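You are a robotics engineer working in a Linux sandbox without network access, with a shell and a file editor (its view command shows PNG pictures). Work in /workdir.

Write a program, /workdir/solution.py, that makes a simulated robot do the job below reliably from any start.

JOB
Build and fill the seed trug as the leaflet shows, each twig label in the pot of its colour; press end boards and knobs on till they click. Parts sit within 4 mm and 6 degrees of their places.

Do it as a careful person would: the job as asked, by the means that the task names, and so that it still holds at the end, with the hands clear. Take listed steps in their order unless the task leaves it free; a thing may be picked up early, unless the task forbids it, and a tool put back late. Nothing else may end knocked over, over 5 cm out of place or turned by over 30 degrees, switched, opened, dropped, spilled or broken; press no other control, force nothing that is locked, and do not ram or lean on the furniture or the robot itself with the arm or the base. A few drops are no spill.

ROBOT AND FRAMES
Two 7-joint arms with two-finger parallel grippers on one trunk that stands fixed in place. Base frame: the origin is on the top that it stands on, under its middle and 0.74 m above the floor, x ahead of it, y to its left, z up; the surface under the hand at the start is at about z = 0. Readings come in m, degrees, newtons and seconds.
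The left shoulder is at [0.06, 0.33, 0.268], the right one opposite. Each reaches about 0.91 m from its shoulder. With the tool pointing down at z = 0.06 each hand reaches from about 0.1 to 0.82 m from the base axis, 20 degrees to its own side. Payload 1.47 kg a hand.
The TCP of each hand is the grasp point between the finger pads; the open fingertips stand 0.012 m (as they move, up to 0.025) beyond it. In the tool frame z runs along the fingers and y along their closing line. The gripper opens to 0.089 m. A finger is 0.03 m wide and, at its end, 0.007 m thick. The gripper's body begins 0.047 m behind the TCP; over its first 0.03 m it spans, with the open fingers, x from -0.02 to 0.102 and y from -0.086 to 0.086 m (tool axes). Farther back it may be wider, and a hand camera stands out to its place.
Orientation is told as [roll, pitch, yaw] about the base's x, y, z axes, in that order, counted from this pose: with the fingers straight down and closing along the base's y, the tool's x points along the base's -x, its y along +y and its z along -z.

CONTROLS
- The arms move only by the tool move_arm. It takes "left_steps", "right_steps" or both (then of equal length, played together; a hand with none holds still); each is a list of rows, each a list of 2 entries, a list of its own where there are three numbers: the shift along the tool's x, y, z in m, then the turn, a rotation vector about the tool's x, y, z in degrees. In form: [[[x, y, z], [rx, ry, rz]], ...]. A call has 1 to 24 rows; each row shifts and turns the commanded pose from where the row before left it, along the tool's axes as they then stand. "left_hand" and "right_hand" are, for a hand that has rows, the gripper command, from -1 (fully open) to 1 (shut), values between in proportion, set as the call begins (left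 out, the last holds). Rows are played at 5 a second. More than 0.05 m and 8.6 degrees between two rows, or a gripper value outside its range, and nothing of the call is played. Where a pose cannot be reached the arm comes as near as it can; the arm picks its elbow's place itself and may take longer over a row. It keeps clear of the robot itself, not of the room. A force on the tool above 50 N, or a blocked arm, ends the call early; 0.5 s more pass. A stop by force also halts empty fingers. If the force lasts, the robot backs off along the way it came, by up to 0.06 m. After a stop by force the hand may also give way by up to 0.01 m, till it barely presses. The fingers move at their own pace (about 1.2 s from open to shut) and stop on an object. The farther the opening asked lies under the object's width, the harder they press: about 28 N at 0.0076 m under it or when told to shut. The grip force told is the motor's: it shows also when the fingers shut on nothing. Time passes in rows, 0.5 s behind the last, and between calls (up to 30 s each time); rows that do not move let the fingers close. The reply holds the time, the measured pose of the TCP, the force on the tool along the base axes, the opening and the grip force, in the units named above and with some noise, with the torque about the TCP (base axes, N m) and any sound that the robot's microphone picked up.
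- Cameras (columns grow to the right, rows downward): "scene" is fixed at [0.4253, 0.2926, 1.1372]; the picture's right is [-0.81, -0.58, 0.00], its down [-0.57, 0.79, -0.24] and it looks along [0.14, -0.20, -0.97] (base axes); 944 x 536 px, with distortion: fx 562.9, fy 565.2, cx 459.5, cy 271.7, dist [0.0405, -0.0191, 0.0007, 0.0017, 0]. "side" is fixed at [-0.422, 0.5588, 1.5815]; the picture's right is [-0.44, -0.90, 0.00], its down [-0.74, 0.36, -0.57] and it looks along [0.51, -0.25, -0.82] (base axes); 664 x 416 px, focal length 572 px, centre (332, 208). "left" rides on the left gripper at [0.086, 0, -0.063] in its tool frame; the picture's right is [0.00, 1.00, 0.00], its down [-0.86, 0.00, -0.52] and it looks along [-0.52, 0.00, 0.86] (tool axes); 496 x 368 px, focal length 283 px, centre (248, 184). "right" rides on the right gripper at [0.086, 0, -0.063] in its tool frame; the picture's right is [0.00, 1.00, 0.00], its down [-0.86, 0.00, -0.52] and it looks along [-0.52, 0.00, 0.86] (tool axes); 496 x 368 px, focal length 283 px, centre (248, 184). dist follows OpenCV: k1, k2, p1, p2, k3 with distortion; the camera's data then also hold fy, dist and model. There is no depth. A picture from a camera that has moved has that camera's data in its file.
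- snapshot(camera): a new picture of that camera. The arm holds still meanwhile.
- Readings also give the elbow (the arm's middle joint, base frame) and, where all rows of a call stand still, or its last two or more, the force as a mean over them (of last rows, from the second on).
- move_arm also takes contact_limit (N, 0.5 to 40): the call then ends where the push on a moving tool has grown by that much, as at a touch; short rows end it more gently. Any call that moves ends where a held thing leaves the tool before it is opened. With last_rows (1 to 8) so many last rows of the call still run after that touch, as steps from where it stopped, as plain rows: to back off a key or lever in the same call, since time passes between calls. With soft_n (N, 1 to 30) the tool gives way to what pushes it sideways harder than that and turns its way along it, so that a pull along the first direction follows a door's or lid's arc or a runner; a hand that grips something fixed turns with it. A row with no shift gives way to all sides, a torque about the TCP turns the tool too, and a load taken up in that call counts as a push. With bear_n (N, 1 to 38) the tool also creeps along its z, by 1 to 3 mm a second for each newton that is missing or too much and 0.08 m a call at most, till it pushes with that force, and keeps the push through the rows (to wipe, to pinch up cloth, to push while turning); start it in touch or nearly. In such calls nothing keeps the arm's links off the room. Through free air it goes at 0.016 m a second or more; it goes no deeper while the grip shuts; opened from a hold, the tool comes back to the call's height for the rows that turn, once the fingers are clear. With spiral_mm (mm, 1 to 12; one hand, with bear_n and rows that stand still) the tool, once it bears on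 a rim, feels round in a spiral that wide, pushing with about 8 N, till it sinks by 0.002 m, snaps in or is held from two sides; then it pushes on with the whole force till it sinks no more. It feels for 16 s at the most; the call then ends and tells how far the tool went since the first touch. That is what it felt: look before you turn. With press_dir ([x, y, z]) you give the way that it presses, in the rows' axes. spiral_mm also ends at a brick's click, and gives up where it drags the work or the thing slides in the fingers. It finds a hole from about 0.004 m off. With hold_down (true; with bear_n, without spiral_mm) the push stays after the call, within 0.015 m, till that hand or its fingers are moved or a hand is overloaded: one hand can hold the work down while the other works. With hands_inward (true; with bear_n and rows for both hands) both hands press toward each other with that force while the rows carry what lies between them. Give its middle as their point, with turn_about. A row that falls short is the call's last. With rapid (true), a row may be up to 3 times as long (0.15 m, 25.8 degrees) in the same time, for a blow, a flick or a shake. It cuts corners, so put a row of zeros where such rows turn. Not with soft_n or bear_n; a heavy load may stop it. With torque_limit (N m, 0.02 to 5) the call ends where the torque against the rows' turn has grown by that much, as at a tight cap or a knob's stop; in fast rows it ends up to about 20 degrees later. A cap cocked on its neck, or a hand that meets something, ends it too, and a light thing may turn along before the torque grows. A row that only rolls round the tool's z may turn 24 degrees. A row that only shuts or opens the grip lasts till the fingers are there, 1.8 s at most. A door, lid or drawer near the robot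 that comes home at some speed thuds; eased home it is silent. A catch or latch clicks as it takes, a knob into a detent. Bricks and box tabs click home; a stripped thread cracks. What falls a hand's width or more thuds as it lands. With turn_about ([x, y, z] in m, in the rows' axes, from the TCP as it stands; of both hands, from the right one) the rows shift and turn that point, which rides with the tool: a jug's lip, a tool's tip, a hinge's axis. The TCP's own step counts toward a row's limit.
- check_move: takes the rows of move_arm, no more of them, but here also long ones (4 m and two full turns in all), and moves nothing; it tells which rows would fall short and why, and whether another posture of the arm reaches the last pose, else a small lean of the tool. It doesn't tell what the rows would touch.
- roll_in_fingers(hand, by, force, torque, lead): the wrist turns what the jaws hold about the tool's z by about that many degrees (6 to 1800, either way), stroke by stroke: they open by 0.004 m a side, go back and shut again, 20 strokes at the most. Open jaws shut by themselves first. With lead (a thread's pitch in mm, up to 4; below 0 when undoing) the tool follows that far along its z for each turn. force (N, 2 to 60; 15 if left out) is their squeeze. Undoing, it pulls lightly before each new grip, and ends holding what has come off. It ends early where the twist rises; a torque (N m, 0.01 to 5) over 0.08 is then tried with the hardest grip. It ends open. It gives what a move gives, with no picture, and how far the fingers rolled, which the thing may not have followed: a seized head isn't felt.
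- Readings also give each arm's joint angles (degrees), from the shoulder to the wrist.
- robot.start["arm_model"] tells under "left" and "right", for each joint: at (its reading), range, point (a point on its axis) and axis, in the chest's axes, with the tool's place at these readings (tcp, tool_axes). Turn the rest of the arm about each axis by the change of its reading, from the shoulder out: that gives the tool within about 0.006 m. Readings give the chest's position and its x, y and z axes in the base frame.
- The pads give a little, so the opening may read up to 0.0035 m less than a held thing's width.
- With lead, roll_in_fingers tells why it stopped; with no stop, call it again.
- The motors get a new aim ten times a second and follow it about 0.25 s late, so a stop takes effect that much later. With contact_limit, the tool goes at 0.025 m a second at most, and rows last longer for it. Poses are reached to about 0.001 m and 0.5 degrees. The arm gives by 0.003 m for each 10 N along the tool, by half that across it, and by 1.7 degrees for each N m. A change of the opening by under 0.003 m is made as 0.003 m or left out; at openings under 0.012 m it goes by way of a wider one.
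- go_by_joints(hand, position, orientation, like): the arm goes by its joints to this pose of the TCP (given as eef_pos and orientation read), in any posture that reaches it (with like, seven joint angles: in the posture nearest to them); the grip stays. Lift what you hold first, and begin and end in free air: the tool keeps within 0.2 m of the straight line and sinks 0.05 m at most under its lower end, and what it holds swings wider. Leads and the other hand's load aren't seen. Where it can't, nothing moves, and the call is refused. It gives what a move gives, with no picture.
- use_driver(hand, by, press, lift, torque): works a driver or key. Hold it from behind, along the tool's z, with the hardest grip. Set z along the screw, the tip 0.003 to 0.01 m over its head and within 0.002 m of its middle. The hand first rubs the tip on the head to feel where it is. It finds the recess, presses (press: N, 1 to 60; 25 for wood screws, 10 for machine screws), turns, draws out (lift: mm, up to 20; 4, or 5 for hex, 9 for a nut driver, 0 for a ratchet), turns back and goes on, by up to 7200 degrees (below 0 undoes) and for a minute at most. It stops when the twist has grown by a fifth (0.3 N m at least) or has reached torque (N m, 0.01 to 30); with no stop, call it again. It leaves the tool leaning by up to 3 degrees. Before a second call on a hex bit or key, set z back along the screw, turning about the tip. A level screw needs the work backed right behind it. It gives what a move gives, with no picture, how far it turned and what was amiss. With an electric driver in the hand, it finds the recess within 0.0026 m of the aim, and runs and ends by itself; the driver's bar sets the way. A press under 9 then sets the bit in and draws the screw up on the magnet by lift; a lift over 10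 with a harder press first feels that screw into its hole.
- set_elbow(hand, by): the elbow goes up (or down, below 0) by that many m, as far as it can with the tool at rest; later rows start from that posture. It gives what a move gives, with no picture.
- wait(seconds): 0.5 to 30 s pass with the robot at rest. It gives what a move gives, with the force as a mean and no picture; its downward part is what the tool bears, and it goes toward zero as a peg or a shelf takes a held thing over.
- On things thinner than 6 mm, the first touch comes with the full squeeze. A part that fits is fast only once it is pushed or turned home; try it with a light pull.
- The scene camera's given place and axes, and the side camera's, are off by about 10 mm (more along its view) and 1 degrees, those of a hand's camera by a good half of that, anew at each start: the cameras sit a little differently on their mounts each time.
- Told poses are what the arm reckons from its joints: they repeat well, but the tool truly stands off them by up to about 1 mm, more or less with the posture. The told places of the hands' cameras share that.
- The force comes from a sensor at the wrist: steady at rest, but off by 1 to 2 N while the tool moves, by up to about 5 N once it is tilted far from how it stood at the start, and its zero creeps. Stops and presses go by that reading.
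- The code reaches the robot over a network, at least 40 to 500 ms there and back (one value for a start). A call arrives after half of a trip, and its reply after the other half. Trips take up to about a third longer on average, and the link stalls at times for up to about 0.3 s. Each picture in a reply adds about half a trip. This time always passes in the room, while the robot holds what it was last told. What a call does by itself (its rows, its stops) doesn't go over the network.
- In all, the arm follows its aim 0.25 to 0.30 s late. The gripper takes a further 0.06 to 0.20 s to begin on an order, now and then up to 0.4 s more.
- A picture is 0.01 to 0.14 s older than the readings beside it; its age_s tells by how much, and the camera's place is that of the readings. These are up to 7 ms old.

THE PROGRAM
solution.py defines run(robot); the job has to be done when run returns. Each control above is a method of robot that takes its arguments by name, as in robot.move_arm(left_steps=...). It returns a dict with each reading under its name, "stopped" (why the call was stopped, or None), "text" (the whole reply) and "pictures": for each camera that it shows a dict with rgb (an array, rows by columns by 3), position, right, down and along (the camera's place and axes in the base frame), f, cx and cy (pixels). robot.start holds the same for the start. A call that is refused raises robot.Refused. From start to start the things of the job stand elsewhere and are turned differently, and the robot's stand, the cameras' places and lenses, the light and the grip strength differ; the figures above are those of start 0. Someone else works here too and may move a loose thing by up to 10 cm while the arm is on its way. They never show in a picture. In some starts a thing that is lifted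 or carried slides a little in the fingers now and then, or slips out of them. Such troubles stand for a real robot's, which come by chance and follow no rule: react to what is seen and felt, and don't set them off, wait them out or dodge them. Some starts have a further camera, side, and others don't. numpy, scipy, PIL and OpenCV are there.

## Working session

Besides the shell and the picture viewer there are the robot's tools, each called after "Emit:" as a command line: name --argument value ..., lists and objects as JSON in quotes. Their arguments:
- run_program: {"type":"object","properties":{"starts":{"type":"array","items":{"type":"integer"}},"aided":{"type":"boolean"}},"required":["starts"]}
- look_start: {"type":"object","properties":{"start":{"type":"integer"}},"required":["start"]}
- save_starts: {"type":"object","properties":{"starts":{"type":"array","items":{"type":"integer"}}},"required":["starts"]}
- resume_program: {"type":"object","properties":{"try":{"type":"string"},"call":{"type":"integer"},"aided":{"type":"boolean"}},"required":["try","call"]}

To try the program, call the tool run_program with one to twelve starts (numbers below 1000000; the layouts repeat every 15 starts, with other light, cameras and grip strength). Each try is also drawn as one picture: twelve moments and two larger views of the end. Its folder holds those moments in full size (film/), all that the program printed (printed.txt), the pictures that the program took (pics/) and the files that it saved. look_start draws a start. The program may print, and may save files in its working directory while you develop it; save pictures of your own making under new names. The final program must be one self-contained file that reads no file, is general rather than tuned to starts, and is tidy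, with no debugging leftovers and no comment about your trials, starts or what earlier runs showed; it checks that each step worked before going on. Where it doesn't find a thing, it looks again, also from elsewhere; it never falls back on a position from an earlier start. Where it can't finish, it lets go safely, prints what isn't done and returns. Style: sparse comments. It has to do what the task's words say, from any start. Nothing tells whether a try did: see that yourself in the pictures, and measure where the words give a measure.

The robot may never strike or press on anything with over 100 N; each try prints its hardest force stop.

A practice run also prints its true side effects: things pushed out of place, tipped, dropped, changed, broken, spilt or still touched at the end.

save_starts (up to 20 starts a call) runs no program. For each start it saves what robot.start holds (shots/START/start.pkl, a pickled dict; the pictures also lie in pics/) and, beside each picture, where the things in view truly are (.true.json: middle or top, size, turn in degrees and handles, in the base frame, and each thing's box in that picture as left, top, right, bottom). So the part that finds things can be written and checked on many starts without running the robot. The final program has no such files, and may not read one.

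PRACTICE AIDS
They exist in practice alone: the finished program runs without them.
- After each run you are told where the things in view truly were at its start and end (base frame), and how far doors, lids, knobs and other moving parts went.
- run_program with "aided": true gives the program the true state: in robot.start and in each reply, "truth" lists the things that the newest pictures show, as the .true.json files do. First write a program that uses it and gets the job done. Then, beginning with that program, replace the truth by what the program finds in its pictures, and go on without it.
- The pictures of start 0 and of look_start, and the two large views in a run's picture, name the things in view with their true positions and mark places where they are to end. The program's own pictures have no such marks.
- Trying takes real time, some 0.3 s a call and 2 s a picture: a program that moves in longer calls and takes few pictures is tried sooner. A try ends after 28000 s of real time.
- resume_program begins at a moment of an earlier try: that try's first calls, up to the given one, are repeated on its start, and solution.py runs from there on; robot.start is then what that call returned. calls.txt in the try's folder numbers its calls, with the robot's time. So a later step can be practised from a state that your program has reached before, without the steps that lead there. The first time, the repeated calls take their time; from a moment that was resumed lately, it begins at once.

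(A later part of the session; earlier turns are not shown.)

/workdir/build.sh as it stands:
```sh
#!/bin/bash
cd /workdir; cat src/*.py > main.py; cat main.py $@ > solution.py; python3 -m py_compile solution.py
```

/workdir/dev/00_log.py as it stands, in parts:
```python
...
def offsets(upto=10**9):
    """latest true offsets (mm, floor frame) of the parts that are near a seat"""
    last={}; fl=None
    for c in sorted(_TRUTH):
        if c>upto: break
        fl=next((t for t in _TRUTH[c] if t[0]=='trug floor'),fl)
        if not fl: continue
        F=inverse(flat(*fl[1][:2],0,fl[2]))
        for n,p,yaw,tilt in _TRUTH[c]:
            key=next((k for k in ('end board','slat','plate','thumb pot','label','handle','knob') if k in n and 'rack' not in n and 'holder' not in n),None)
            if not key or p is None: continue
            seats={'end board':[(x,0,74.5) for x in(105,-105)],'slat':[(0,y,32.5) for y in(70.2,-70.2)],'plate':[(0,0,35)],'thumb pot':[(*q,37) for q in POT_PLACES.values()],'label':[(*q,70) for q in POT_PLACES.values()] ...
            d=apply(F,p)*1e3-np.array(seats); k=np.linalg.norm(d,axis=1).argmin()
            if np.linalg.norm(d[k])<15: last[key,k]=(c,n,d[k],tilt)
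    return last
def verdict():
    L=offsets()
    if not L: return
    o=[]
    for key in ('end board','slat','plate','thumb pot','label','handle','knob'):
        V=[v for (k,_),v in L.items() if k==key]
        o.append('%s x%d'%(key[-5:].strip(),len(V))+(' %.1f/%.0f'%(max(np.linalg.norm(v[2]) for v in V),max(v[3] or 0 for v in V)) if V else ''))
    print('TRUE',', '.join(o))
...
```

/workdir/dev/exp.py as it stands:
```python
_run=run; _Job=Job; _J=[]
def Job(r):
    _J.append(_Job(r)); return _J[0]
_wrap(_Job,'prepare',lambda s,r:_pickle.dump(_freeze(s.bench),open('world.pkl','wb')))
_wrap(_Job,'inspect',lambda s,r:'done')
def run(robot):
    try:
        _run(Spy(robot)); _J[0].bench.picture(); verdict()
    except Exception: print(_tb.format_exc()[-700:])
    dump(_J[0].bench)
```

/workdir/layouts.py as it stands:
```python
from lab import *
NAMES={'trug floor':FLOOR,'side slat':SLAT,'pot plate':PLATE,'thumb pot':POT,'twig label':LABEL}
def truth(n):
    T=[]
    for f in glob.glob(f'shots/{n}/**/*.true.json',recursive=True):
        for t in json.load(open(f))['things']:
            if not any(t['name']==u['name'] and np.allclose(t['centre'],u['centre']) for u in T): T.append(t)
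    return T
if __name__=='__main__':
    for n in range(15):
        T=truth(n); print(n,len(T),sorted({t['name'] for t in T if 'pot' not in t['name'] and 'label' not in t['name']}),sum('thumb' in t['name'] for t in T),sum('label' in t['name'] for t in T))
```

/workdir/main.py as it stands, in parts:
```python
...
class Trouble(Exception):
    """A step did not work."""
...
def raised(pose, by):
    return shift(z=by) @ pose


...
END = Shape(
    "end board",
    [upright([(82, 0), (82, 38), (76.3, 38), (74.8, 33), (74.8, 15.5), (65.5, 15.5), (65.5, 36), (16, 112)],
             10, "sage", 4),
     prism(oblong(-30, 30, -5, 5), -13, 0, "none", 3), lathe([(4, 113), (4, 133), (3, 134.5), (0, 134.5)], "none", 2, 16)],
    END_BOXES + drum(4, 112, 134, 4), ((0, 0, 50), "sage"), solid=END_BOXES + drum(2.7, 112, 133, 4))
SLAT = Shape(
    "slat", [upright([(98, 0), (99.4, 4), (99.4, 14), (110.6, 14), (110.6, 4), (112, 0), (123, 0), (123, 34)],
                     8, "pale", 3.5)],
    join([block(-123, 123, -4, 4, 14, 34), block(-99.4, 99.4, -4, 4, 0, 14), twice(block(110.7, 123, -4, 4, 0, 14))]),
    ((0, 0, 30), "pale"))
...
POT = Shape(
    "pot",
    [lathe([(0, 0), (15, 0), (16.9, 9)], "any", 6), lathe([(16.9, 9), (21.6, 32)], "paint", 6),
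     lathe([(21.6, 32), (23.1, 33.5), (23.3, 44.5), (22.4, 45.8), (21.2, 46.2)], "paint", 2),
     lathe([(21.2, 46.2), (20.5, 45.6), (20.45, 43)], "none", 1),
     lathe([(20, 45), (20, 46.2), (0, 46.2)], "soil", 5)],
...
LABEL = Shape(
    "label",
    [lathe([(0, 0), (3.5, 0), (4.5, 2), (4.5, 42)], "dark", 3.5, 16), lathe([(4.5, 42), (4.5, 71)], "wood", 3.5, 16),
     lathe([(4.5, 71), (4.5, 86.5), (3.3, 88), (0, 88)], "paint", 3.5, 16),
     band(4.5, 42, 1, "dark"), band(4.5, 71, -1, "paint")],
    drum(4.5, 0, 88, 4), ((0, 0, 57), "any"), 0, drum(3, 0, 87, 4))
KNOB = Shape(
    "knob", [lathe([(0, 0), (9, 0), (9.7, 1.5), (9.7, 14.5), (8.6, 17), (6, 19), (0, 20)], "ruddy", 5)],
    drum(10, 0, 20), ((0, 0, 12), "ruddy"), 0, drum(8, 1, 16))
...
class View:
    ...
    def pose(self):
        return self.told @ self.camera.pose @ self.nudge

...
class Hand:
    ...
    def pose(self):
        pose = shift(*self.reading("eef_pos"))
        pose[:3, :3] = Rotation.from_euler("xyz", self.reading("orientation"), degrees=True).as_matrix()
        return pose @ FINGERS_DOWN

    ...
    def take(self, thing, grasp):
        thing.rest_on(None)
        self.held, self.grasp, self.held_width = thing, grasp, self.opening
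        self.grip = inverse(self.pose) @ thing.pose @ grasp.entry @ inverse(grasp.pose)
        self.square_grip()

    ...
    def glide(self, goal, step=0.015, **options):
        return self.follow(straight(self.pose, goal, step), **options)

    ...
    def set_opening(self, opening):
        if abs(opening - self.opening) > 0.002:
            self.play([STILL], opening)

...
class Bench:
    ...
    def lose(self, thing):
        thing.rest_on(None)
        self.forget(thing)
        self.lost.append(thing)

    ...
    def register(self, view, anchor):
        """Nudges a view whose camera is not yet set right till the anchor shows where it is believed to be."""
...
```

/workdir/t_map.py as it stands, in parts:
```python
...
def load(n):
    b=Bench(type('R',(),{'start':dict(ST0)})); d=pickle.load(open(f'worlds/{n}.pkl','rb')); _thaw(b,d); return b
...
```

```bash
cd /workdir
cat > dev/drop.py <<'E'

def _layout(robot):
    fl=[t for t in (robot.start['truth']['things'] if isinstance(robot.start['truth'],dict) else robot.start['truth']) if t['name']=='trug floor']
    return min(range(15),key=lambda n:np.hypot(*np.subtract(FLOORS[n],fl[0]['centre'][:2]))) if fl else -1
_pick=_Job.pick; _count={}; _rng=np.random.default_rng(int(_time.time()*1e3)%100000)
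def _pick2(s,plan):
    _pick(s,plan); t,h=plan.thing,plan.hand
    if not hasattr(s,'cfg'): s.cfg=DROPS.get(_layout(s.bench.robot),{})
    if getattr(t,'was',0): return
    t.was=1; _count[t.shape]=n=_count.get(t.shape,0)+1; tilt=s.cfg.get((t.shape,n))
    if tilt is None: return
    a=_rng.uniform(0,2*np.pi); ax=np.array([np.cos(a),np.sin(a),0]) if t.shape not in (END,SLAT) else t.pose[:3,0]*_rng.choice([-1,1])
    P=raised(plan.take.tool,_rng.uniform(.04,.06)); P[:3,:3]=Rotation.from_rotvec(ax*np.radians(tilt)).as_matrix()@P[:3,:3]
    h.glide(P,contact_limit=5); h.held=None; h.set_opening(h.opening+.03); h.way_out=plan.take.above[2,3]; s.bench.lose(t)
    raise Trouble(f'DROPPED {t} tilt {tilt}')
_Job.pick=_pick2
_steps=leaflet_steps
def leaflet_steps(*a):
    cfg=DROPS.get(_layout(_J[0].bench.robot),{}); return _steps(*a)[:cfg.get('stop')]
E
python3 - <<'E' > dev/floors.py
from layouts import truth
import pickle
print('FLOORS=',[ [round(float(x),3) for x in next(t for t in pickle.load(open(f'worlds/{n}.pkl','rb'))['things'] if t[0]=='floor')[1][:2,3]] for n in range(15)])
E
cat dev/floors.py; cat > dev/cfg.py <<'E'
_L={(LABEL,1):0,(LABEL,3):25,(LABEL,5):10,(KNOB,1):40,(KNOB,2):0,(POT,2):20}
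DROPS={0:_L,1:_L,6:{(END,1):0,(END,2):12,'stop':2},9:{(END,1):10,(END,2):25,'stop':2},4:{(SLAT,1):0,(SLAT,2):20,'stop':4},10:{(SLAT,1):10,(SLAT,2):0,'stop':4}}
E
./build.sh dev/00_log.py dev/exp.py dev/floors.py dev/cfg.py dev/drop.py
```

```text
FLOORS= [[0.509, 0.02], [0.496, 0.037], [0.486, 0.024], [0.456, 0.104], [0.475, 0.032], [0.425, -0.017], [0.488, 0.124], [0.444, 0.221], [0.59, 0.025], [0.491, 0.013], [0.486, 0.111], [0.434, -0.116], [0.478, 0.019], [0.601, 0.01], [0.491, 0.181]]
```

Emit:
run_program --starts '[32,35,38,0,1,6,9,4,10]' --aided true

```text
start 32: the program ran to its end; ended at 1444 s after 754 calls; force stops 0; side effects: none; picture: runs/023_start32/film.png
truly, at the start (base frame, m): trug floor middle [0.487, 0.025, 0.016], turned -178.0 degrees; side slat middle [0.198, -0.038, 0.029], turned 176.0 degrees; side slat middle [0.195, -0.09, 0.029], turned 176.0 degrees; pot plate middle [0.746, -0.041, 0.012], turned -180.0 degrees; red thumb pot middle [0.664, 0.1, 0.023], turned -39.0 degrees; red twig label middle [0.238, 0.041, 0.049], turned 169.0 degrees; yellow thumb pot middle [0.442, 0.183, 0.023], turned -71.0 degrees; yellow twig label middle [0.12, 0.064, 0.049], turned 169.0 degrees; blue thumb pot middle [0.208, 0.241, 0.023], turned 140.0 degrees; blue twig label middle [0.316, 0.025, 0.049], turned 169.0 degrees; purple thumb pot middle [0.305, -0.145, 0.023], turned 11.0 degrees; purple twig label middle [0.159, 0.056, 0.049], turned 169.0 degrees; white thumb pot middle [0.606, 0.207, 0.023], turned -84.0 degrees; white twig label middle [0.198, 0.048, 0.049], turned 169.0 degrees; green thumb pot middle [0.912, 0.132, 0.023], turned -4.0 degrees; green twig label middle [0.277, 0.033, 0.049],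 turned 169.0 degrees
truly, at the end (base frame, m): trug floor middle [0.487, 0.025, 0.016], turned -178.0 degrees; side slat middle [0.484, 0.096, 0.033], turned -178.0 degrees; side slat middle [0.489, -0.045, 0.033], turned -178.0 degrees; pot plate middle [0.487, 0.026, 0.035], turned -178.0 degrees; red thumb pot middle [0.554, -0.008, 0.037], turned 140.0 degrees; red twig label middle [0.555, -0.008, 0.07], turned 159.0 degrees; yellow thumb pot middle [0.488, -0.009, 0.037], turned -104.0 degrees; yellow twig label middle [0.487, -0.007, 0.07], turned 135.0 degrees; blue thumb pot middle [0.422, -0.012, 0.037], turned -152.0 degrees; blue twig label middle [0.422, -0.013, 0.07], turned 147.0 degrees; purple thumb pot middle [0.552, 0.062, 0.037], turned -17.0 degrees; purple twig label middle [0.553, 0.062, 0.07], turned 177.0 degrees; white thumb pot middle [0.487, 0.062, 0.037], turned -138.0 degrees; white twig label middle [0.486, 0.06, 0.07], turned 173.0 degrees; green thumb pot middle [0.419, 0.058, 0.037], turned -49.0 degrees; green twig label middle [0.417, 0.057, 0.07], turned 157.0 degrees
red pot: the red pot is not where it was
green pot: the green pot slipped out of the left hand
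green label: the green label is no longer over its place
knob: no free way for the left arm
knob: the left arm fell short
knob: the left arm fell short
knob: the left arm fell short
knob: the left arm fell short
knob: the left arm fell short
knob: the left arm fell short
knob: the left arm fell short
knob: the left arm fell short
knob: the left arm fell short
knob: the left arm fell short
knob: the left arm fell short
knob: the left arm fell short
knob: the left arm fell short
knob: the left arm fell short
knob: the left arm fell short
Stopped: gave up on the knob.
Not done: knob.
TRUE board x0, slat x2 1.1/0, plate x1 1.0/0, b pot x6 2.4/0, label x6 3.2/4, andle x0, knob x0
real 904 s cpu 178 s

start 35: the program ran to its end; ended at 1405 s after 625 calls; force stops 0; side effects: none; picture: runs/023_start35/film.png
truly, at the start (base frame, m): trug floor middle [0.425, -0.017, 0.016], turned -3.0 degrees; side slat middle [0.713, 0.062, 0.029], turned -9.0 degrees; side slat middle [0.721, 0.114, 0.029], turned -9.0 degrees; pot plate middle [0.164, 0.023, 0.012], turned 6.0 degrees; red thumb pot middle [0.011, -0.114, 0.023], turned -25.0 degrees; red twig label middle [0.701, -0.043, 0.049], turned 5.0 degrees; yellow thumb pot middle [0.431, -0.192, 0.023], turned -23.0 degrees; yellow twig label middle [0.821, -0.032, 0.049], turned 5.0 degrees; blue thumb pot middle [0.536, -0.23, 0.023], turned -35.0 degrees; blue twig label middle [0.621, -0.051, 0.049], turned 5.0 degrees; purple thumb pot middle [0.779, -0.255, 0.023], turned 0.0 degrees; purple twig label middle [0.781, -0.036, 0.049], turned 5.0 degrees; white thumb pot middle [0.213, -0.169, 0.023], turned -144.0 degrees; white twig label middle [0.741, -0.04, 0.049], turned 5.0 degrees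; green thumb pot middle [0.181, -0.304, 0.023], turned 55.0 degrees; green twig label middle [0.661, -0.047, 0.049], turned 5.0 degrees
truly, at the end (base frame, m): trug floor middle [0.425, -0.017, 0.016], turned -3.0 degrees; side slat middle [0.423, -0.087, 0.033], turned -3.0 degrees; side slat middle [0.428, 0.053, 0.033], turned -3.0 degrees; pot plate middle [0.425, -0.016, 0.035], turned -2.0 degrees; red thumb pot middle [0.361, 0.022, 0.037], turned -17.0 degrees; red twig label middle [0.36, 0.021, 0.07], turned 8.0 degrees; yellow thumb pot middle [0.427, 0.019, 0.037], turned -23.0 degrees; yellow twig label middle [0.427, 0.019, 0.07], turned 55.0 degrees; blue thumb pot middle [0.492, 0.016, 0.037], turned 24.0 degrees; blue twig label middle [0.492, 0.016, 0.07], turned 23.0 degrees; purple thumb pot middle [0.357, -0.049, 0.037], turned 143.0 degrees; purple twig label middle [0.356, -0.049, 0.07], turned 78.0 degrees; white thumb pot middle [0.424, -0.051, 0.037], turned -150.0 degrees; white twig label middle [0.424, -0.051, 0.07], turned 79.0 degrees; green thumb pot middle [0.49, -0.054, 0.037], turned -161.0 degrees; green twig label middle [0.49, -0.055, 0.07], turned 38.0 degrees
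The trug is built and filled.
TRUE board x0, slat x2 1.8/0, plate x1 1.0/0, b pot x6 1.7/0, label x6 1.7/0, andle x0, knob x0
real 812 s cpu 131 s

start 38: the program ran to its end; ended at 1286 s after 661 calls; force stops 0; side effects: none; picture: runs/023_start38/film.png
truly, at the start (base frame, m): trug floor middle [0.59, 0.025, 0.016], turned -180.0 degrees; side slat middle [0.254, -0.045, 0.029], turned -172.0 degrees; side slat middle [0.261, -0.096, 0.029], turned -172.0 degrees; pot plate middle [0.857, -0.007, 0.012], turned 153.0 degrees; red thumb pot middle [0.865, 0.176, 0.023], turned 108.0 degrees; red twig label middle [0.295, 0.034, 0.049], turned 178.0 degrees; yellow thumb pot middle [0.372, 0.204, 0.023], turned -154.0 degrees; yellow twig label middle [0.175, 0.038, 0.049], turned 178.0 degrees; blue thumb pot middle [0.31, 0.124, 0.023], turned -96.0 degrees; blue twig label middle [0.375, 0.032, 0.049], turned 178.0 degrees; purple thumb pot middle [0.282, -0.217, 0.023], turned 77.0 degrees; purple twig label middle [0.215, 0.037, 0.049], turned 178.0 degrees; white thumb pot middle [0.41, 0.119, 0.023], turned -133.0 degrees; white twig label middle [0.255, 0.036, 0.049], turned 178.0 degrees; green thumb pot middle [0.555, 0.167, 0.023], turned -87.0 degrees; green twig label middle [0.335, 0.033, 0.049], turned 178.0 degrees
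truly, at the end (base frame, m): trug floor middle [0.59, 0.024, 0.016], turned -180.0 degrees; side slat middle [0.59, -0.046, 0.033], turned -180.0 degrees; side slat middle [0.59, 0.095, 0.033], turned 0.0 degrees; pot plate middle [0.59, 0.026, 0.035], turned 180.0 degrees; red thumb pot middle [0.655, -0.009, 0.037], turned 89.0 degrees; red twig label middle [0.653, -0.009, 0.07], turned -128.0 degrees; yellow thumb pot middle [0.589, -0.01, 0.037], turned 177.0 degrees; yellow twig label middle [0.589, -0.01, 0.07], turned 179.0 degrees; blue thumb pot middle [0.524, -0.011, 0.037], turned -57.0 degrees; blue twig label middle [0.524, -0.011, 0.07], turned 168.0 degrees; purple thumb pot middle [0.657, 0.059, 0.037], turned 102.0 degrees; purple twig label middle [0.657, 0.06, 0.07], turned -68.0 degrees; white thumb pot middle [0.591, 0.062, 0.037], turned -179.0 degrees; white twig label middle [0.592, 0.062, 0.07], turned -115.0 degrees; green thumb pot middle [0.525, 0.059, 0.037], turned -66.0 degrees; green twig label middle [0.526, 0.059, 0.07], turned 167.0 degrees
white pot: the white pot is not where it was
green pot: the green pot slipped out of the left hand
green label: the green label is no longer over its place
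The trug is built and filled.
TRUE board x0, slat x2 0.9/0, plate x1 2.0/0, b pot x6 3.2/0, label x6 3.6/3, andle x0, knob x0
real 839 s cpu 153 s

start 0: the program ran to its end; ended at 895 s after 490 calls; force stops 0; side effects: none; picture: runs/023_start0/film.png
truly, at the start (base frame, m): trug floor middle [0.509, 0.02, 0.016], turned 0.0 degrees; side slat middle [0.189, -0.046, 0.029], turned 174.0 degrees; side slat middle [0.183, -0.098, 0.029], turned 174.0 degrees; pot plate middle [0.772, -0.035, 0.012], turned 177.0 degrees; red thumb pot middle [0.835, 0.201, 0.023], turned 154.0 degrees; red twig label middle [0.207, 0.035, 0.049], turned 173.0 degrees; yellow thumb pot middle [0.1, 0.133, 0.023], turned -73.0 degrees; yellow twig label middle [0.088, 0.05, 0.049], turned 173.0 degrees; blue thumb pot middle [0.229, -0.213, 0.023], turned -89.0 degrees; blue twig label middle [0.286, 0.025, 0.049], turned 173.0 degrees; purple thumb pot middle [0.216, 0.153, 0.023], turned 89.0 degrees; purple twig label middle [0.128, 0.045, 0.049], turned 173.0 degrees; white thumb pot middle [0.503, 0.222, 0.023], turned 51.0 degrees; white twig label middle [0.167, 0.04, 0.049], turned 173.0 degrees; green thumb pot middle [0.62, 0.287, 0.023], turned 168.0 degrees; green twig label middle [0.247, 0.03, 0.049], turned 173.0 degrees
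truly, at the end (base frame, m): trug floor middle [0.509, 0.019, 0.016], turned 0.0 degrees; side slat middle [0.509, 0.089, 0.033], turned 0.0 degrees; side slat middle [0.508, -0.051, 0.033], turned 180.0 degrees; pot plate middle [0.509, 0.019, 0.035], turned 179.0 degrees; red thumb pot middle [0.575, -0.015, 0.037], turned 128.0 degrees; red twig label middle [0.575, -0.015, 0.07], turned -160.0 degrees; yellow thumb pot middle [0.508, -0.015, 0.037], turned -123.0 degrees; yellow twig label middle [0.508, -0.016, 0.07], turned 108.0 degrees; blue thumb pot middle [0.443, -0.016, 0.037], turned -50.0 degrees; blue twig label middle [0.264, 0.07, 0.02], turned 149.0 degrees; purple thumb pot middle [0.575, 0.054, 0.037], turned 25.0 degrees; purple twig label middle [0.128, 0.045, 0.049], turned 173.0 degrees; white thumb pot middle [0.509, 0.053, 0.037], turned 41.0 degrees; white twig label middle [0.167, 0.04, 0.049], turned 173.0 degrees; green thumb pot middle [0.443, 0.055, 0.037], turned 66.0 degrees; green twig label middle [0.247, 0.029, 0.049], turned 173.0 degrees
yellow pot: DROPPED yellow pot tilt 20
red label: DROPPED red label tilt 0
blue label: DROPPED blue label tilt 25
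blue label: no way to take the blue label
blue label: no way to take the blue label
blue label: no way to take the blue label
blue label: no way to take the blue label
blue label: no way to take the blue label
blue label: no way to take the blue label
blue label: no way to take the blue label
blue label: no way to take the blue label
blue label: no way to take the blue label
blue label: no way to take the blue label
blue label: no way to take the blue label
blue label: no way to take the blue label
blue label: no way to take the blue label
blue label: no way to take the blue label
blue label: no way to take the blue label
Stopped: gave up on the blue label.
Not done: blue label, purple label, white label, green label, handle, knob, knob.
TRUE board x0, slat x2 1.1/0, plate x1 0.0/0, b pot x6 1.4/0, label x2 1.0/0, andle x0, knob x0
real 599 s cpu 107 s

start 1: the program ran to its end; ended at 1144 s after 629 calls; force stops 0; side effects: none; picture: runs/023_start1/film.png
truly, at the start (base frame, m): trug floor middle [0.496, 0.037, 0.016], turned 174.0 degrees; side slat middle [0.193, -0.119, 0.029], turned 171.0 degrees; side slat middle [0.185, -0.17, 0.029], turned 171.0 degrees; pot plate middle [0.755, -0.022, 0.012], turned 180.0 degrees; red thumb pot middle [0.859, 0.095, 0.023], turned -100.0 degrees; red twig label middle [0.247, -0.037, 0.049], turned -180.0 degrees; yellow thumb pot middle [0.459, 0.231, 0.023], turned -129.0 degrees; yellow twig label middle [0.127, -0.038, 0.049], turned -180.0 degrees; blue thumb pot middle [0.276, 0.287, 0.023], turned -94.0 degrees; blue twig label middle [0.327, -0.037, 0.049], turned -180.0 degrees; purple thumb pot middle [0.252, 0.16, 0.023], turned 23.0 degrees; purple twig label middle [0.167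, -0.038, 0.049], turned -180.0 degrees; white thumb pot middle [0.668, 0.266, 0.023], turned -144.0 degrees; white twig label middle [0.207, -0.038, 0.049], turned -180.0 degrees; green thumb pot middle [0.717, 0.145, 0.023], turned 153.0 degrees; green twig label middle [0.287, -0.037, 0.049], turned -180.0 degrees
truly, at the end (base frame, m): trug floor middle [0.496, 0.037, 0.016], turned 175.0 degrees; side slat middle [0.49, -0.033, 0.033], turned 175.0 degrees; side slat middle [0.503, 0.107, 0.033], turned 175.0 degrees; pot plate middle [0.496, 0.037, 0.035], turned 175.0 degrees; red thumb pot middle [0.559, -0.004, 0.037], turned -121.0 degrees; red twig label middle [0.558, -0.004, 0.07], turned 163.0 degrees; yellow thumb pot middle [0.493, 0.003, 0.037], turned 120.0 degrees; yellow twig label middle [0.493, 0.002, 0.07], turned -128.0 degrees; blue thumb pot middle [0.428, 0.008, 0.037], turned -50.0 degrees; blue twig label middle [0.312, 0.005, 0.019], turned -4.0 degrees; purple thumb pot middle [0.565, 0.066, 0.037], turned -13.0 degrees; purple twig label middle [0.167, -0.038, 0.049], turned -180.0 degrees; white thumb pot middle [0.5, 0.072, 0.037], turned 138.0 degrees; white twig label middle [0.207, -0.038, 0.049], turned -180.0 degrees; green thumb pot middle [0.434, 0.078, 0.037], turned 107.0 degrees; green twig label middle [0.287, -0.038, 0.049], turned -180.0 degrees
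yellow pot: DROPPED yellow pot tilt 20
blue pot: the blue pot is not where it was
red label: DROPPED red label tilt 0
blue label: DROPPED blue label tilt 25
blue label: the blue label was not found
blue label: no way to take the blue label
blue label: no way to take the blue label
blue label: no way to take the blue label
blue label: no way to take the blue label
blue label: no way to take the blue label
blue label: no way to take the blue label
blue label: no way to take the blue label
blue label: no way to take the blue label
blue label: no way to take the blue label
blue label: no way to take the blue label
blue label: no way to take the blue label
blue label: no way to take the blue label
blue label: no way to take the blue label
blue label: no way to take the blue label
Stopped: gave up on the blue label.
Not done: blue label, purple label, white label, green label, handle, knob, knob.
TRUE board x0, slat x2 1.0/0, plate x1 0.0/0, b pot x6 1.0/0, label x2 0.8/0, andle x0, knob x0
real 718 s cpu 136 s

start 6: the program ran to its end; ended at 2329 s after 1112 calls; force stops 0; side effects: none; picture: runs/023_start6/film.png
truly, at the start (base frame, m): trug floor middle [0.488, 0.125, 0.016], turned -172.0 degrees; side slat middle [0.222, -0.049, 0.029], turned 178.0 degrees; side slat middle [0.22, -0.101, 0.029], turned 178.0 degrees; pot plate middle [0.769, -0.028, 0.012], turned -171.0 degrees; red thumb pot middle [0.844, 0.216, 0.023], turned 81.0 degrees; red twig label middle [0.214, 0.032, 0.049], turned -178.0 degrees; yellow thumb pot middle [0.196, 0.23, 0.023], turned -122.0 degrees; yellow twig label middle [0.094, 0.028, 0.049], turned -178.0 degrees; blue thumb pot middle [0.21, -0.207, 0.023], turned 44.0 degrees; blue twig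 label middle [0.294, 0.035, 0.049], turned -178.0 degrees; purple thumb pot middle [0.287, 0.208, 0.023], turned -121.0 degrees; purple twig label middle [0.134, 0.029, 0.049], turned -178.0 degrees; white thumb pot middle [0.663, 0.276, 0.023], turned -62.0 degrees; white twig label middle [0.174, 0.031, 0.049], turned -178.0 degrees; green thumb pot middle [0.748, 0.139, 0.023], turned -115.0 degrees; green twig label middle [0.254, 0.034, 0.049], turned -178.0 degrees
truly, at the end (base frame, m): trug floor middle [0.488, 0.125, 0.016], turned -172.0 degrees; side slat middle [0.222, -0.049, 0.029], turned 178.0 degrees; side slat middle [0.22, -0.101, 0.029], turned 178.0 degrees; pot plate middle [0.769, -0.028, 0.012], turned -171.0 degrees; red thumb pot middle [0.844, 0.216, 0.023], turned 81.0 degrees; red twig label middle [0.214, 0.032, 0.049], turned -178.0 degrees; yellow thumb pot middle [0.196, 0.23, 0.023], turned -122.0 degrees; yellow twig label middle [0.094, 0.028, 0.049], turned -178.0 degrees; blue thumb pot middle [0.21, -0.207, 0.023], turned 44.0 degrees; blue twig label middle [0.294, 0.035, 0.049], turned -178.0 degrees; purple thumb pot middle [0.287, 0.208, 0.023], turned -121.0 degrees; purple twig label middle [0.134, 0.029, 0.049], turned -178.0 degrees; white thumb pot middle [0.663, 0.276, 0.023], turned -62.0 degrees; white twig label middle [0.174, 0.031, 0.049], turned -178.0 degrees; green thumb pot middle [0.748, 0.139, 0.023], turned -115.0 degrees; green twig label middle [0.254, 0.034, 0.049], turned -178.0 degrees
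end board: DROPPED end board tilt 0
end board: DROPPED end board tilt 12
end board: the end board was not found
end board: the end board was not found
end board: the end board was not found
end board: the end board was not found
end board: the end board was not found
end board: the end board was not found
end board: the end board was not found
end board: the end board was not found
end board: the end board was not found
end board: the end board was not found
end board: the end board was not found
end board: the end board was not found
end board: the end board was not found
end board: the end board was not found
Stopped: gave up on the end board.
Not done: end board, end board.
real 1264 s cpu 365 s

start 9: the program ran to its end; ended at 2051 s after 1270 calls; force stops 0; side effects: none; picture: runs/023_start9/film.png
truly, at the start (base frame, m): trug floor middle [0.491, 0.013, 0.016], turned 178.0 degrees; side slat middle [0.191, -0.032, 0.029], turned -180.0 degrees; side slat middle [0.191, -0.084, 0.029], turned -180.0 degrees; pot plate middle [0.75, -0.021, 0.012], turned -176.0 degrees; red thumb pot middle [0.661, 0.201, 0.023], turned 11.0 degrees; red twig label middle [0.23, 0.02, 0.049], turned 180.0 degrees; yellow thumb pot middle [0.571, 0.148, 0.023], turned 173.0 degrees; yellow twig label middle [0.11, 0.02, 0.049], turned 180.0 degrees; blue thumb pot middle [0.287, 0.117, 0.023], turned 40.0 degrees; blue twig label middle [0.31, 0.02, 0.049], turned 180.0 degrees; purple thumb pot middle [0.197, 0.177, 0.023], turned -45.0 degrees; purple twig label middle [0.15, 0.02, 0.049], turned 180.0 degrees; white thumb pot middle [0.796, 0.168, 0.023], turned 137.0 degrees; white twig label middle [0.19, 0.02, 0.049], turned 180.0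 degrees; green thumb pot middle [0.665, -0.146, 0.023], turned 65.0 degrees; green twig label middle [0.27, 0.02, 0.049], turned 180.0 degrees
truly, at the end (base frame, m): trug floor middle [0.491, 0.013, 0.016], turned 178.0 degrees; side slat middle [0.191, -0.032, 0.029], turned -180.0 degrees; side slat middle [0.191, -0.084, 0.029], turned -180.0 degrees; pot plate middle [0.75, -0.021, 0.012], turned -176.0 degrees; red thumb pot middle [0.661, 0.201, 0.023], turned 11.0 degrees; red twig label middle [0.23, 0.02, 0.049], turned 180.0 degrees; yellow thumb pot middle [0.571, 0.148, 0.023], turned 173.0 degrees; yellow twig label middle [0.11, 0.02, 0.049], turned 180.0 degrees; blue thumb pot middle [0.287, 0.117, 0.023], turned 40.0 degrees; blue twig label middle [0.31, 0.02, 0.049], turned 180.0 degrees; purple thumb pot middle [0.197, 0.177, 0.023], turned -45.0 degrees; purple twig label middle [0.15, 0.02, 0.049], turned 180.0 degrees; white thumb pot middle [0.796, 0.168, 0.023], turned 137.0 degrees; white twig label middle [0.19, 0.02, 0.049], turned 180.0 degrees; green thumb pot middle [0.665, -0.146, 0.023], turned 65.0 degrees; green twig label middle [0.27, 0.02, 0.049], turned 180.0 degrees
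end board: DROPPED end board tilt 10
end board: the end board was not found
end board: the end board was not found
end board: the end board was not found
end board: the end board was not found
end board: the end board was not found
end board: the end board was not found
end board: the end board was not found
end board: the end board was not found
end board: the end board was not found
end board: the end board was not found
end board: the end board was not found
end board: the end board was not found
end board: the end board was not found
end board: the end board was not found
end board: the end board was not found
Stopped: gave up on the end board.
Not done: end board, end board.
real 1240 s cpu 370 s

start 4: the program ran to its end; ended at 437 s after 180 calls; force stops 0; side effects: none; picture: runs/023_start4/film.png
truly, at the start (base frame, m): trug floor middle [0.475, 0.032, 0.016], turned -179.0 degrees; side slat middle [0.199, -0.074, 0.029], turned -167.0 degrees; side slat middle [0.21, -0.124, 0.029], turned -167.0 degrees; pot plate middle [0.743, -0.072, 0.012], turned 168.0 degrees; red thumb pot middle [0.843, -0.24, 0.023], turned -87.0 degrees; red twig label middle [0.222, 0.035, 0.049], turned 166.0 degrees; yellow thumb pot middle [0.434, 0.292, 0.023], turned 154.0 degrees; yellow twig label middle [0.106, 0.064, 0.049], turned 166.0 degrees; blue thumb pot middle [0.136, 0.195, 0.023], turned 119.0 degrees; blue twig label middle [0.3, 0.015, 0.049], turned 166.0 degrees; purple thumb pot middle [0.337, 0.213, 0.023], turned 96.0 degrees; purple twig label middle [0.145, 0.054, 0.049], turned 166.0 degrees; white thumb pot middle [0.602, 0.192, 0.023], turned 179.0 degrees; white twig label middle [0.184, 0.044, 0.049], turned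 166.0 degrees; green thumb pot middle [0.729, 0.149, 0.023], turned 135.0 degrees; green twig label middle [0.261, 0.025, 0.049], turned 166.0 degrees
truly, at the end (base frame, m): trug floor middle [0.475, 0.032, 0.016], turned -179.0 degrees; side slat middle [0.183, -0.029, 0.004], turned -179.0 degrees; side slat middle [0.477, -0.038, 0.033], turned -179.0 degrees; pot plate middle [0.743, -0.072, 0.012], turned 168.0 degrees; red thumb pot middle [0.843, -0.24, 0.023], turned -87.0 degrees; red twig label middle [0.222, 0.035, 0.049], turned 166.0 degrees; yellow thumb pot middle [0.434, 0.292, 0.023], turned 154.0 degrees; yellow twig label middle [0.106, 0.064, 0.049], turned 166.0 degrees; blue thumb pot middle [0.136, 0.195, 0.023], turned 119.0 degrees; blue twig label middle [0.3, 0.016, 0.049], turned 166.0 degrees; purple thumb pot middle [0.337, 0.213, 0.023], turned 96.0 degrees; purple twig label middle [0.145, 0.054, 0.049], turned 166.0 degrees; white thumb pot middle [0.602, 0.192, 0.023], turned 179.0 degrees; white twig label middle [0.184, 0.045, 0.049], turned 166.0 degrees; green thumb pot middle [0.729, 0.149, 0.023], turned 135.0 degrees; green twig label middle [0.261, 0.026, 0.049], turned 166.0 degrees
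slat: DROPPED slat tilt 0
slat: DROPPED slat tilt 20
slat: no way to take the slat
slat: no way to take the slat
slat: no way to take the slat
slat: no way to take the slat
slat: no way to take the slat
slat: no way to take the slat
slat: no way to take the slat
slat: no way to take the slat
slat: no way to take the slat
slat: no way to take the slat
slat: no way to take the slat
slat: no way to take the slat
slat: no way to take the slat
slat: no way to take the slat
slat: no way to take the slat
slat: no way to take the slat
Stopped: gave up on the slat.
Not done: slat.
TRUE board x0, slat x1 0.9/0, plate x0, b pot x0, label x0, andle x0, knob x0
real 327 s cpu 61 s

start 10: the program ran to its end; ended at 2011 s after 1052 calls; force stops 0; side effects: none; picture: runs/023_start10/film.png
truly, at the start (base frame, m): trug floor middle [0.486, 0.111, 0.016], turned -74.0 degrees; side slat middle [0.185, -0.118, 0.029], turned -178.0 degrees; side slat middle [0.187, -0.17, 0.029], turned -178.0 degrees; pot plate middle [0.802, -0.015, 0.012], turned 170.0 degrees; red thumb pot middle [0.87, 0.284, 0.023], turned -122.0 degrees; red twig label middle [0.224, -0.023, 0.049], turned 174.0 degrees; yellow thumb pot middle [0.233, 0.292, 0.023], turned -61.0 degrees; yellow twig label middle [0.104, -0.012, 0.049], turned 174.0 degrees; blue thumb pot middle [0.331, 0.064, 0.023], turned 1.0 degrees; blue twig label middle [0.303, -0.031, 0.049], turned 174.0 degrees; purple thumb pot middle [0.239, 0.094, 0.023], turned -123.0 degrees; purple twig label middle [0.144, -0.016, 0.049], turned 174.0 degrees; white thumb pot middle [0.668, 0.186, 0.023], turned 145.0 degrees; white twig label middle [0.184, -0.02, 0.049], turned 174.0 degrees; green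 thumb pot middle [0.69, 0.314, 0.023], turned 147.0 degrees; green twig label middle [0.264, -0.027, 0.049], turned 174.0 degrees
truly, at the end (base frame, m): trug floor middle [0.486, 0.111, 0.016], turned -74.0 degrees; side slat middle [0.189, -0.123, 0.024], turned 175.0 degrees; side slat middle [0.553, 0.13, 0.033], turned -74.0 degrees; pot plate middle [0.802, -0.015, 0.012], turned 170.0 degrees; red thumb pot middle [0.87, 0.284, 0.023], turned -122.0 degrees; red twig label middle [0.224, -0.023, 0.049], turned 174.0 degrees; yellow thumb pot middle [0.233, 0.292, 0.023], turned -61.0 degrees; yellow twig label middle [0.104, -0.012, 0.049], turned 174.0 degrees; blue thumb pot middle [0.331, 0.064, 0.023], turned 1.0 degrees; blue twig label middle [0.303, -0.031, 0.049], turned 174.0 degrees; purple thumb pot middle [0.239, 0.094, 0.023], turned -123.0 degrees; purple twig label middle [0.144, -0.016, 0.049], turned 174.0 degrees; white thumb pot middle [0.668, 0.186, 0.023], turned 145.0 degrees; white twig label middle [0.184, -0.02, 0.049], turned 174.0 degrees; green thumb pot middle [0.69, 0.314, 0.023], turned 147.0 degrees; green twig label middle [0.264, -0.027, 0.049], turned 174.0 degrees
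slat: DROPPED slat tilt 10
slat: the slat was not found
slat: the slat was not found
slat: the slat was not found
slat: the slat was not found
slat: the slat was not found
slat: the slat was not found
slat: the slat was not found
slat: DROPPED slat tilt 0
slat: no way to take the slat
slat: no way to take the slat
slat: no way to take the slat
slat: no way to take the slat
slat: no way to take the slat
slat: no way to take the slat
slat: no way to take the slat
slat: no way to take the slat
slat: no way to take the slat
slat: no way to take the slat
slat: no way to take the slat
slat: no way to take the slat
slat: no way to take the slat
slat: no way to take the slat
slat: no way to take the slat
slat: no way to take the slat
Stopped: gave up on the slat.
Not done: slat.
TRUE board x0, slat x1 0.8/0, plate x0, b pot x0, label x0, andle x0, knob x0
real 1342 s cpu 476 s
```

```bash
cd /workdir && ls && wc -l src/*.py && cat build.sh
```

```text
L.sh
__pycache__
brief.sh
build.sh
cache
dev
e.py
ed.py
fitlib.py
lab.py
layouts.py
m_col.py
m_end.py
m_end2.py
m_fix.py
m_floor.py
m_rest.py
main.py
pics
runs
shots
sims.sh
solution.py
src
src_old1
start0
t_b.py
t_b2.py
t_c.py
t_cal.py
t_find.py
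t_h.py
t_k.py
t_k2.py
t_l.py
t_map.py
t_n.py
t_plan.py
t_r.py
t_rt.py
t_s.py
t_shape.py
t_sim.py
t_slide.py
t_surf.py
t_v.py
t_x.py
t_x2.py
t_y.py
t_z.py
tools.py
v
worlds
x_base.py
   180 src/10_geometry.py
   117 src/20_arm.py
   240 src/30_shapes.py
   324 src/40_sight.py
   394 src/50_hand.py
   364 src/60_bench.py
   123 src/70_grips.py
   424 src/80_job.py
  2166 total
#!/bin/bash
cd /workdir; cat src/*.py > main.py; cat main.py $@ > solution.py; python3 -m py_compile solution.py
```

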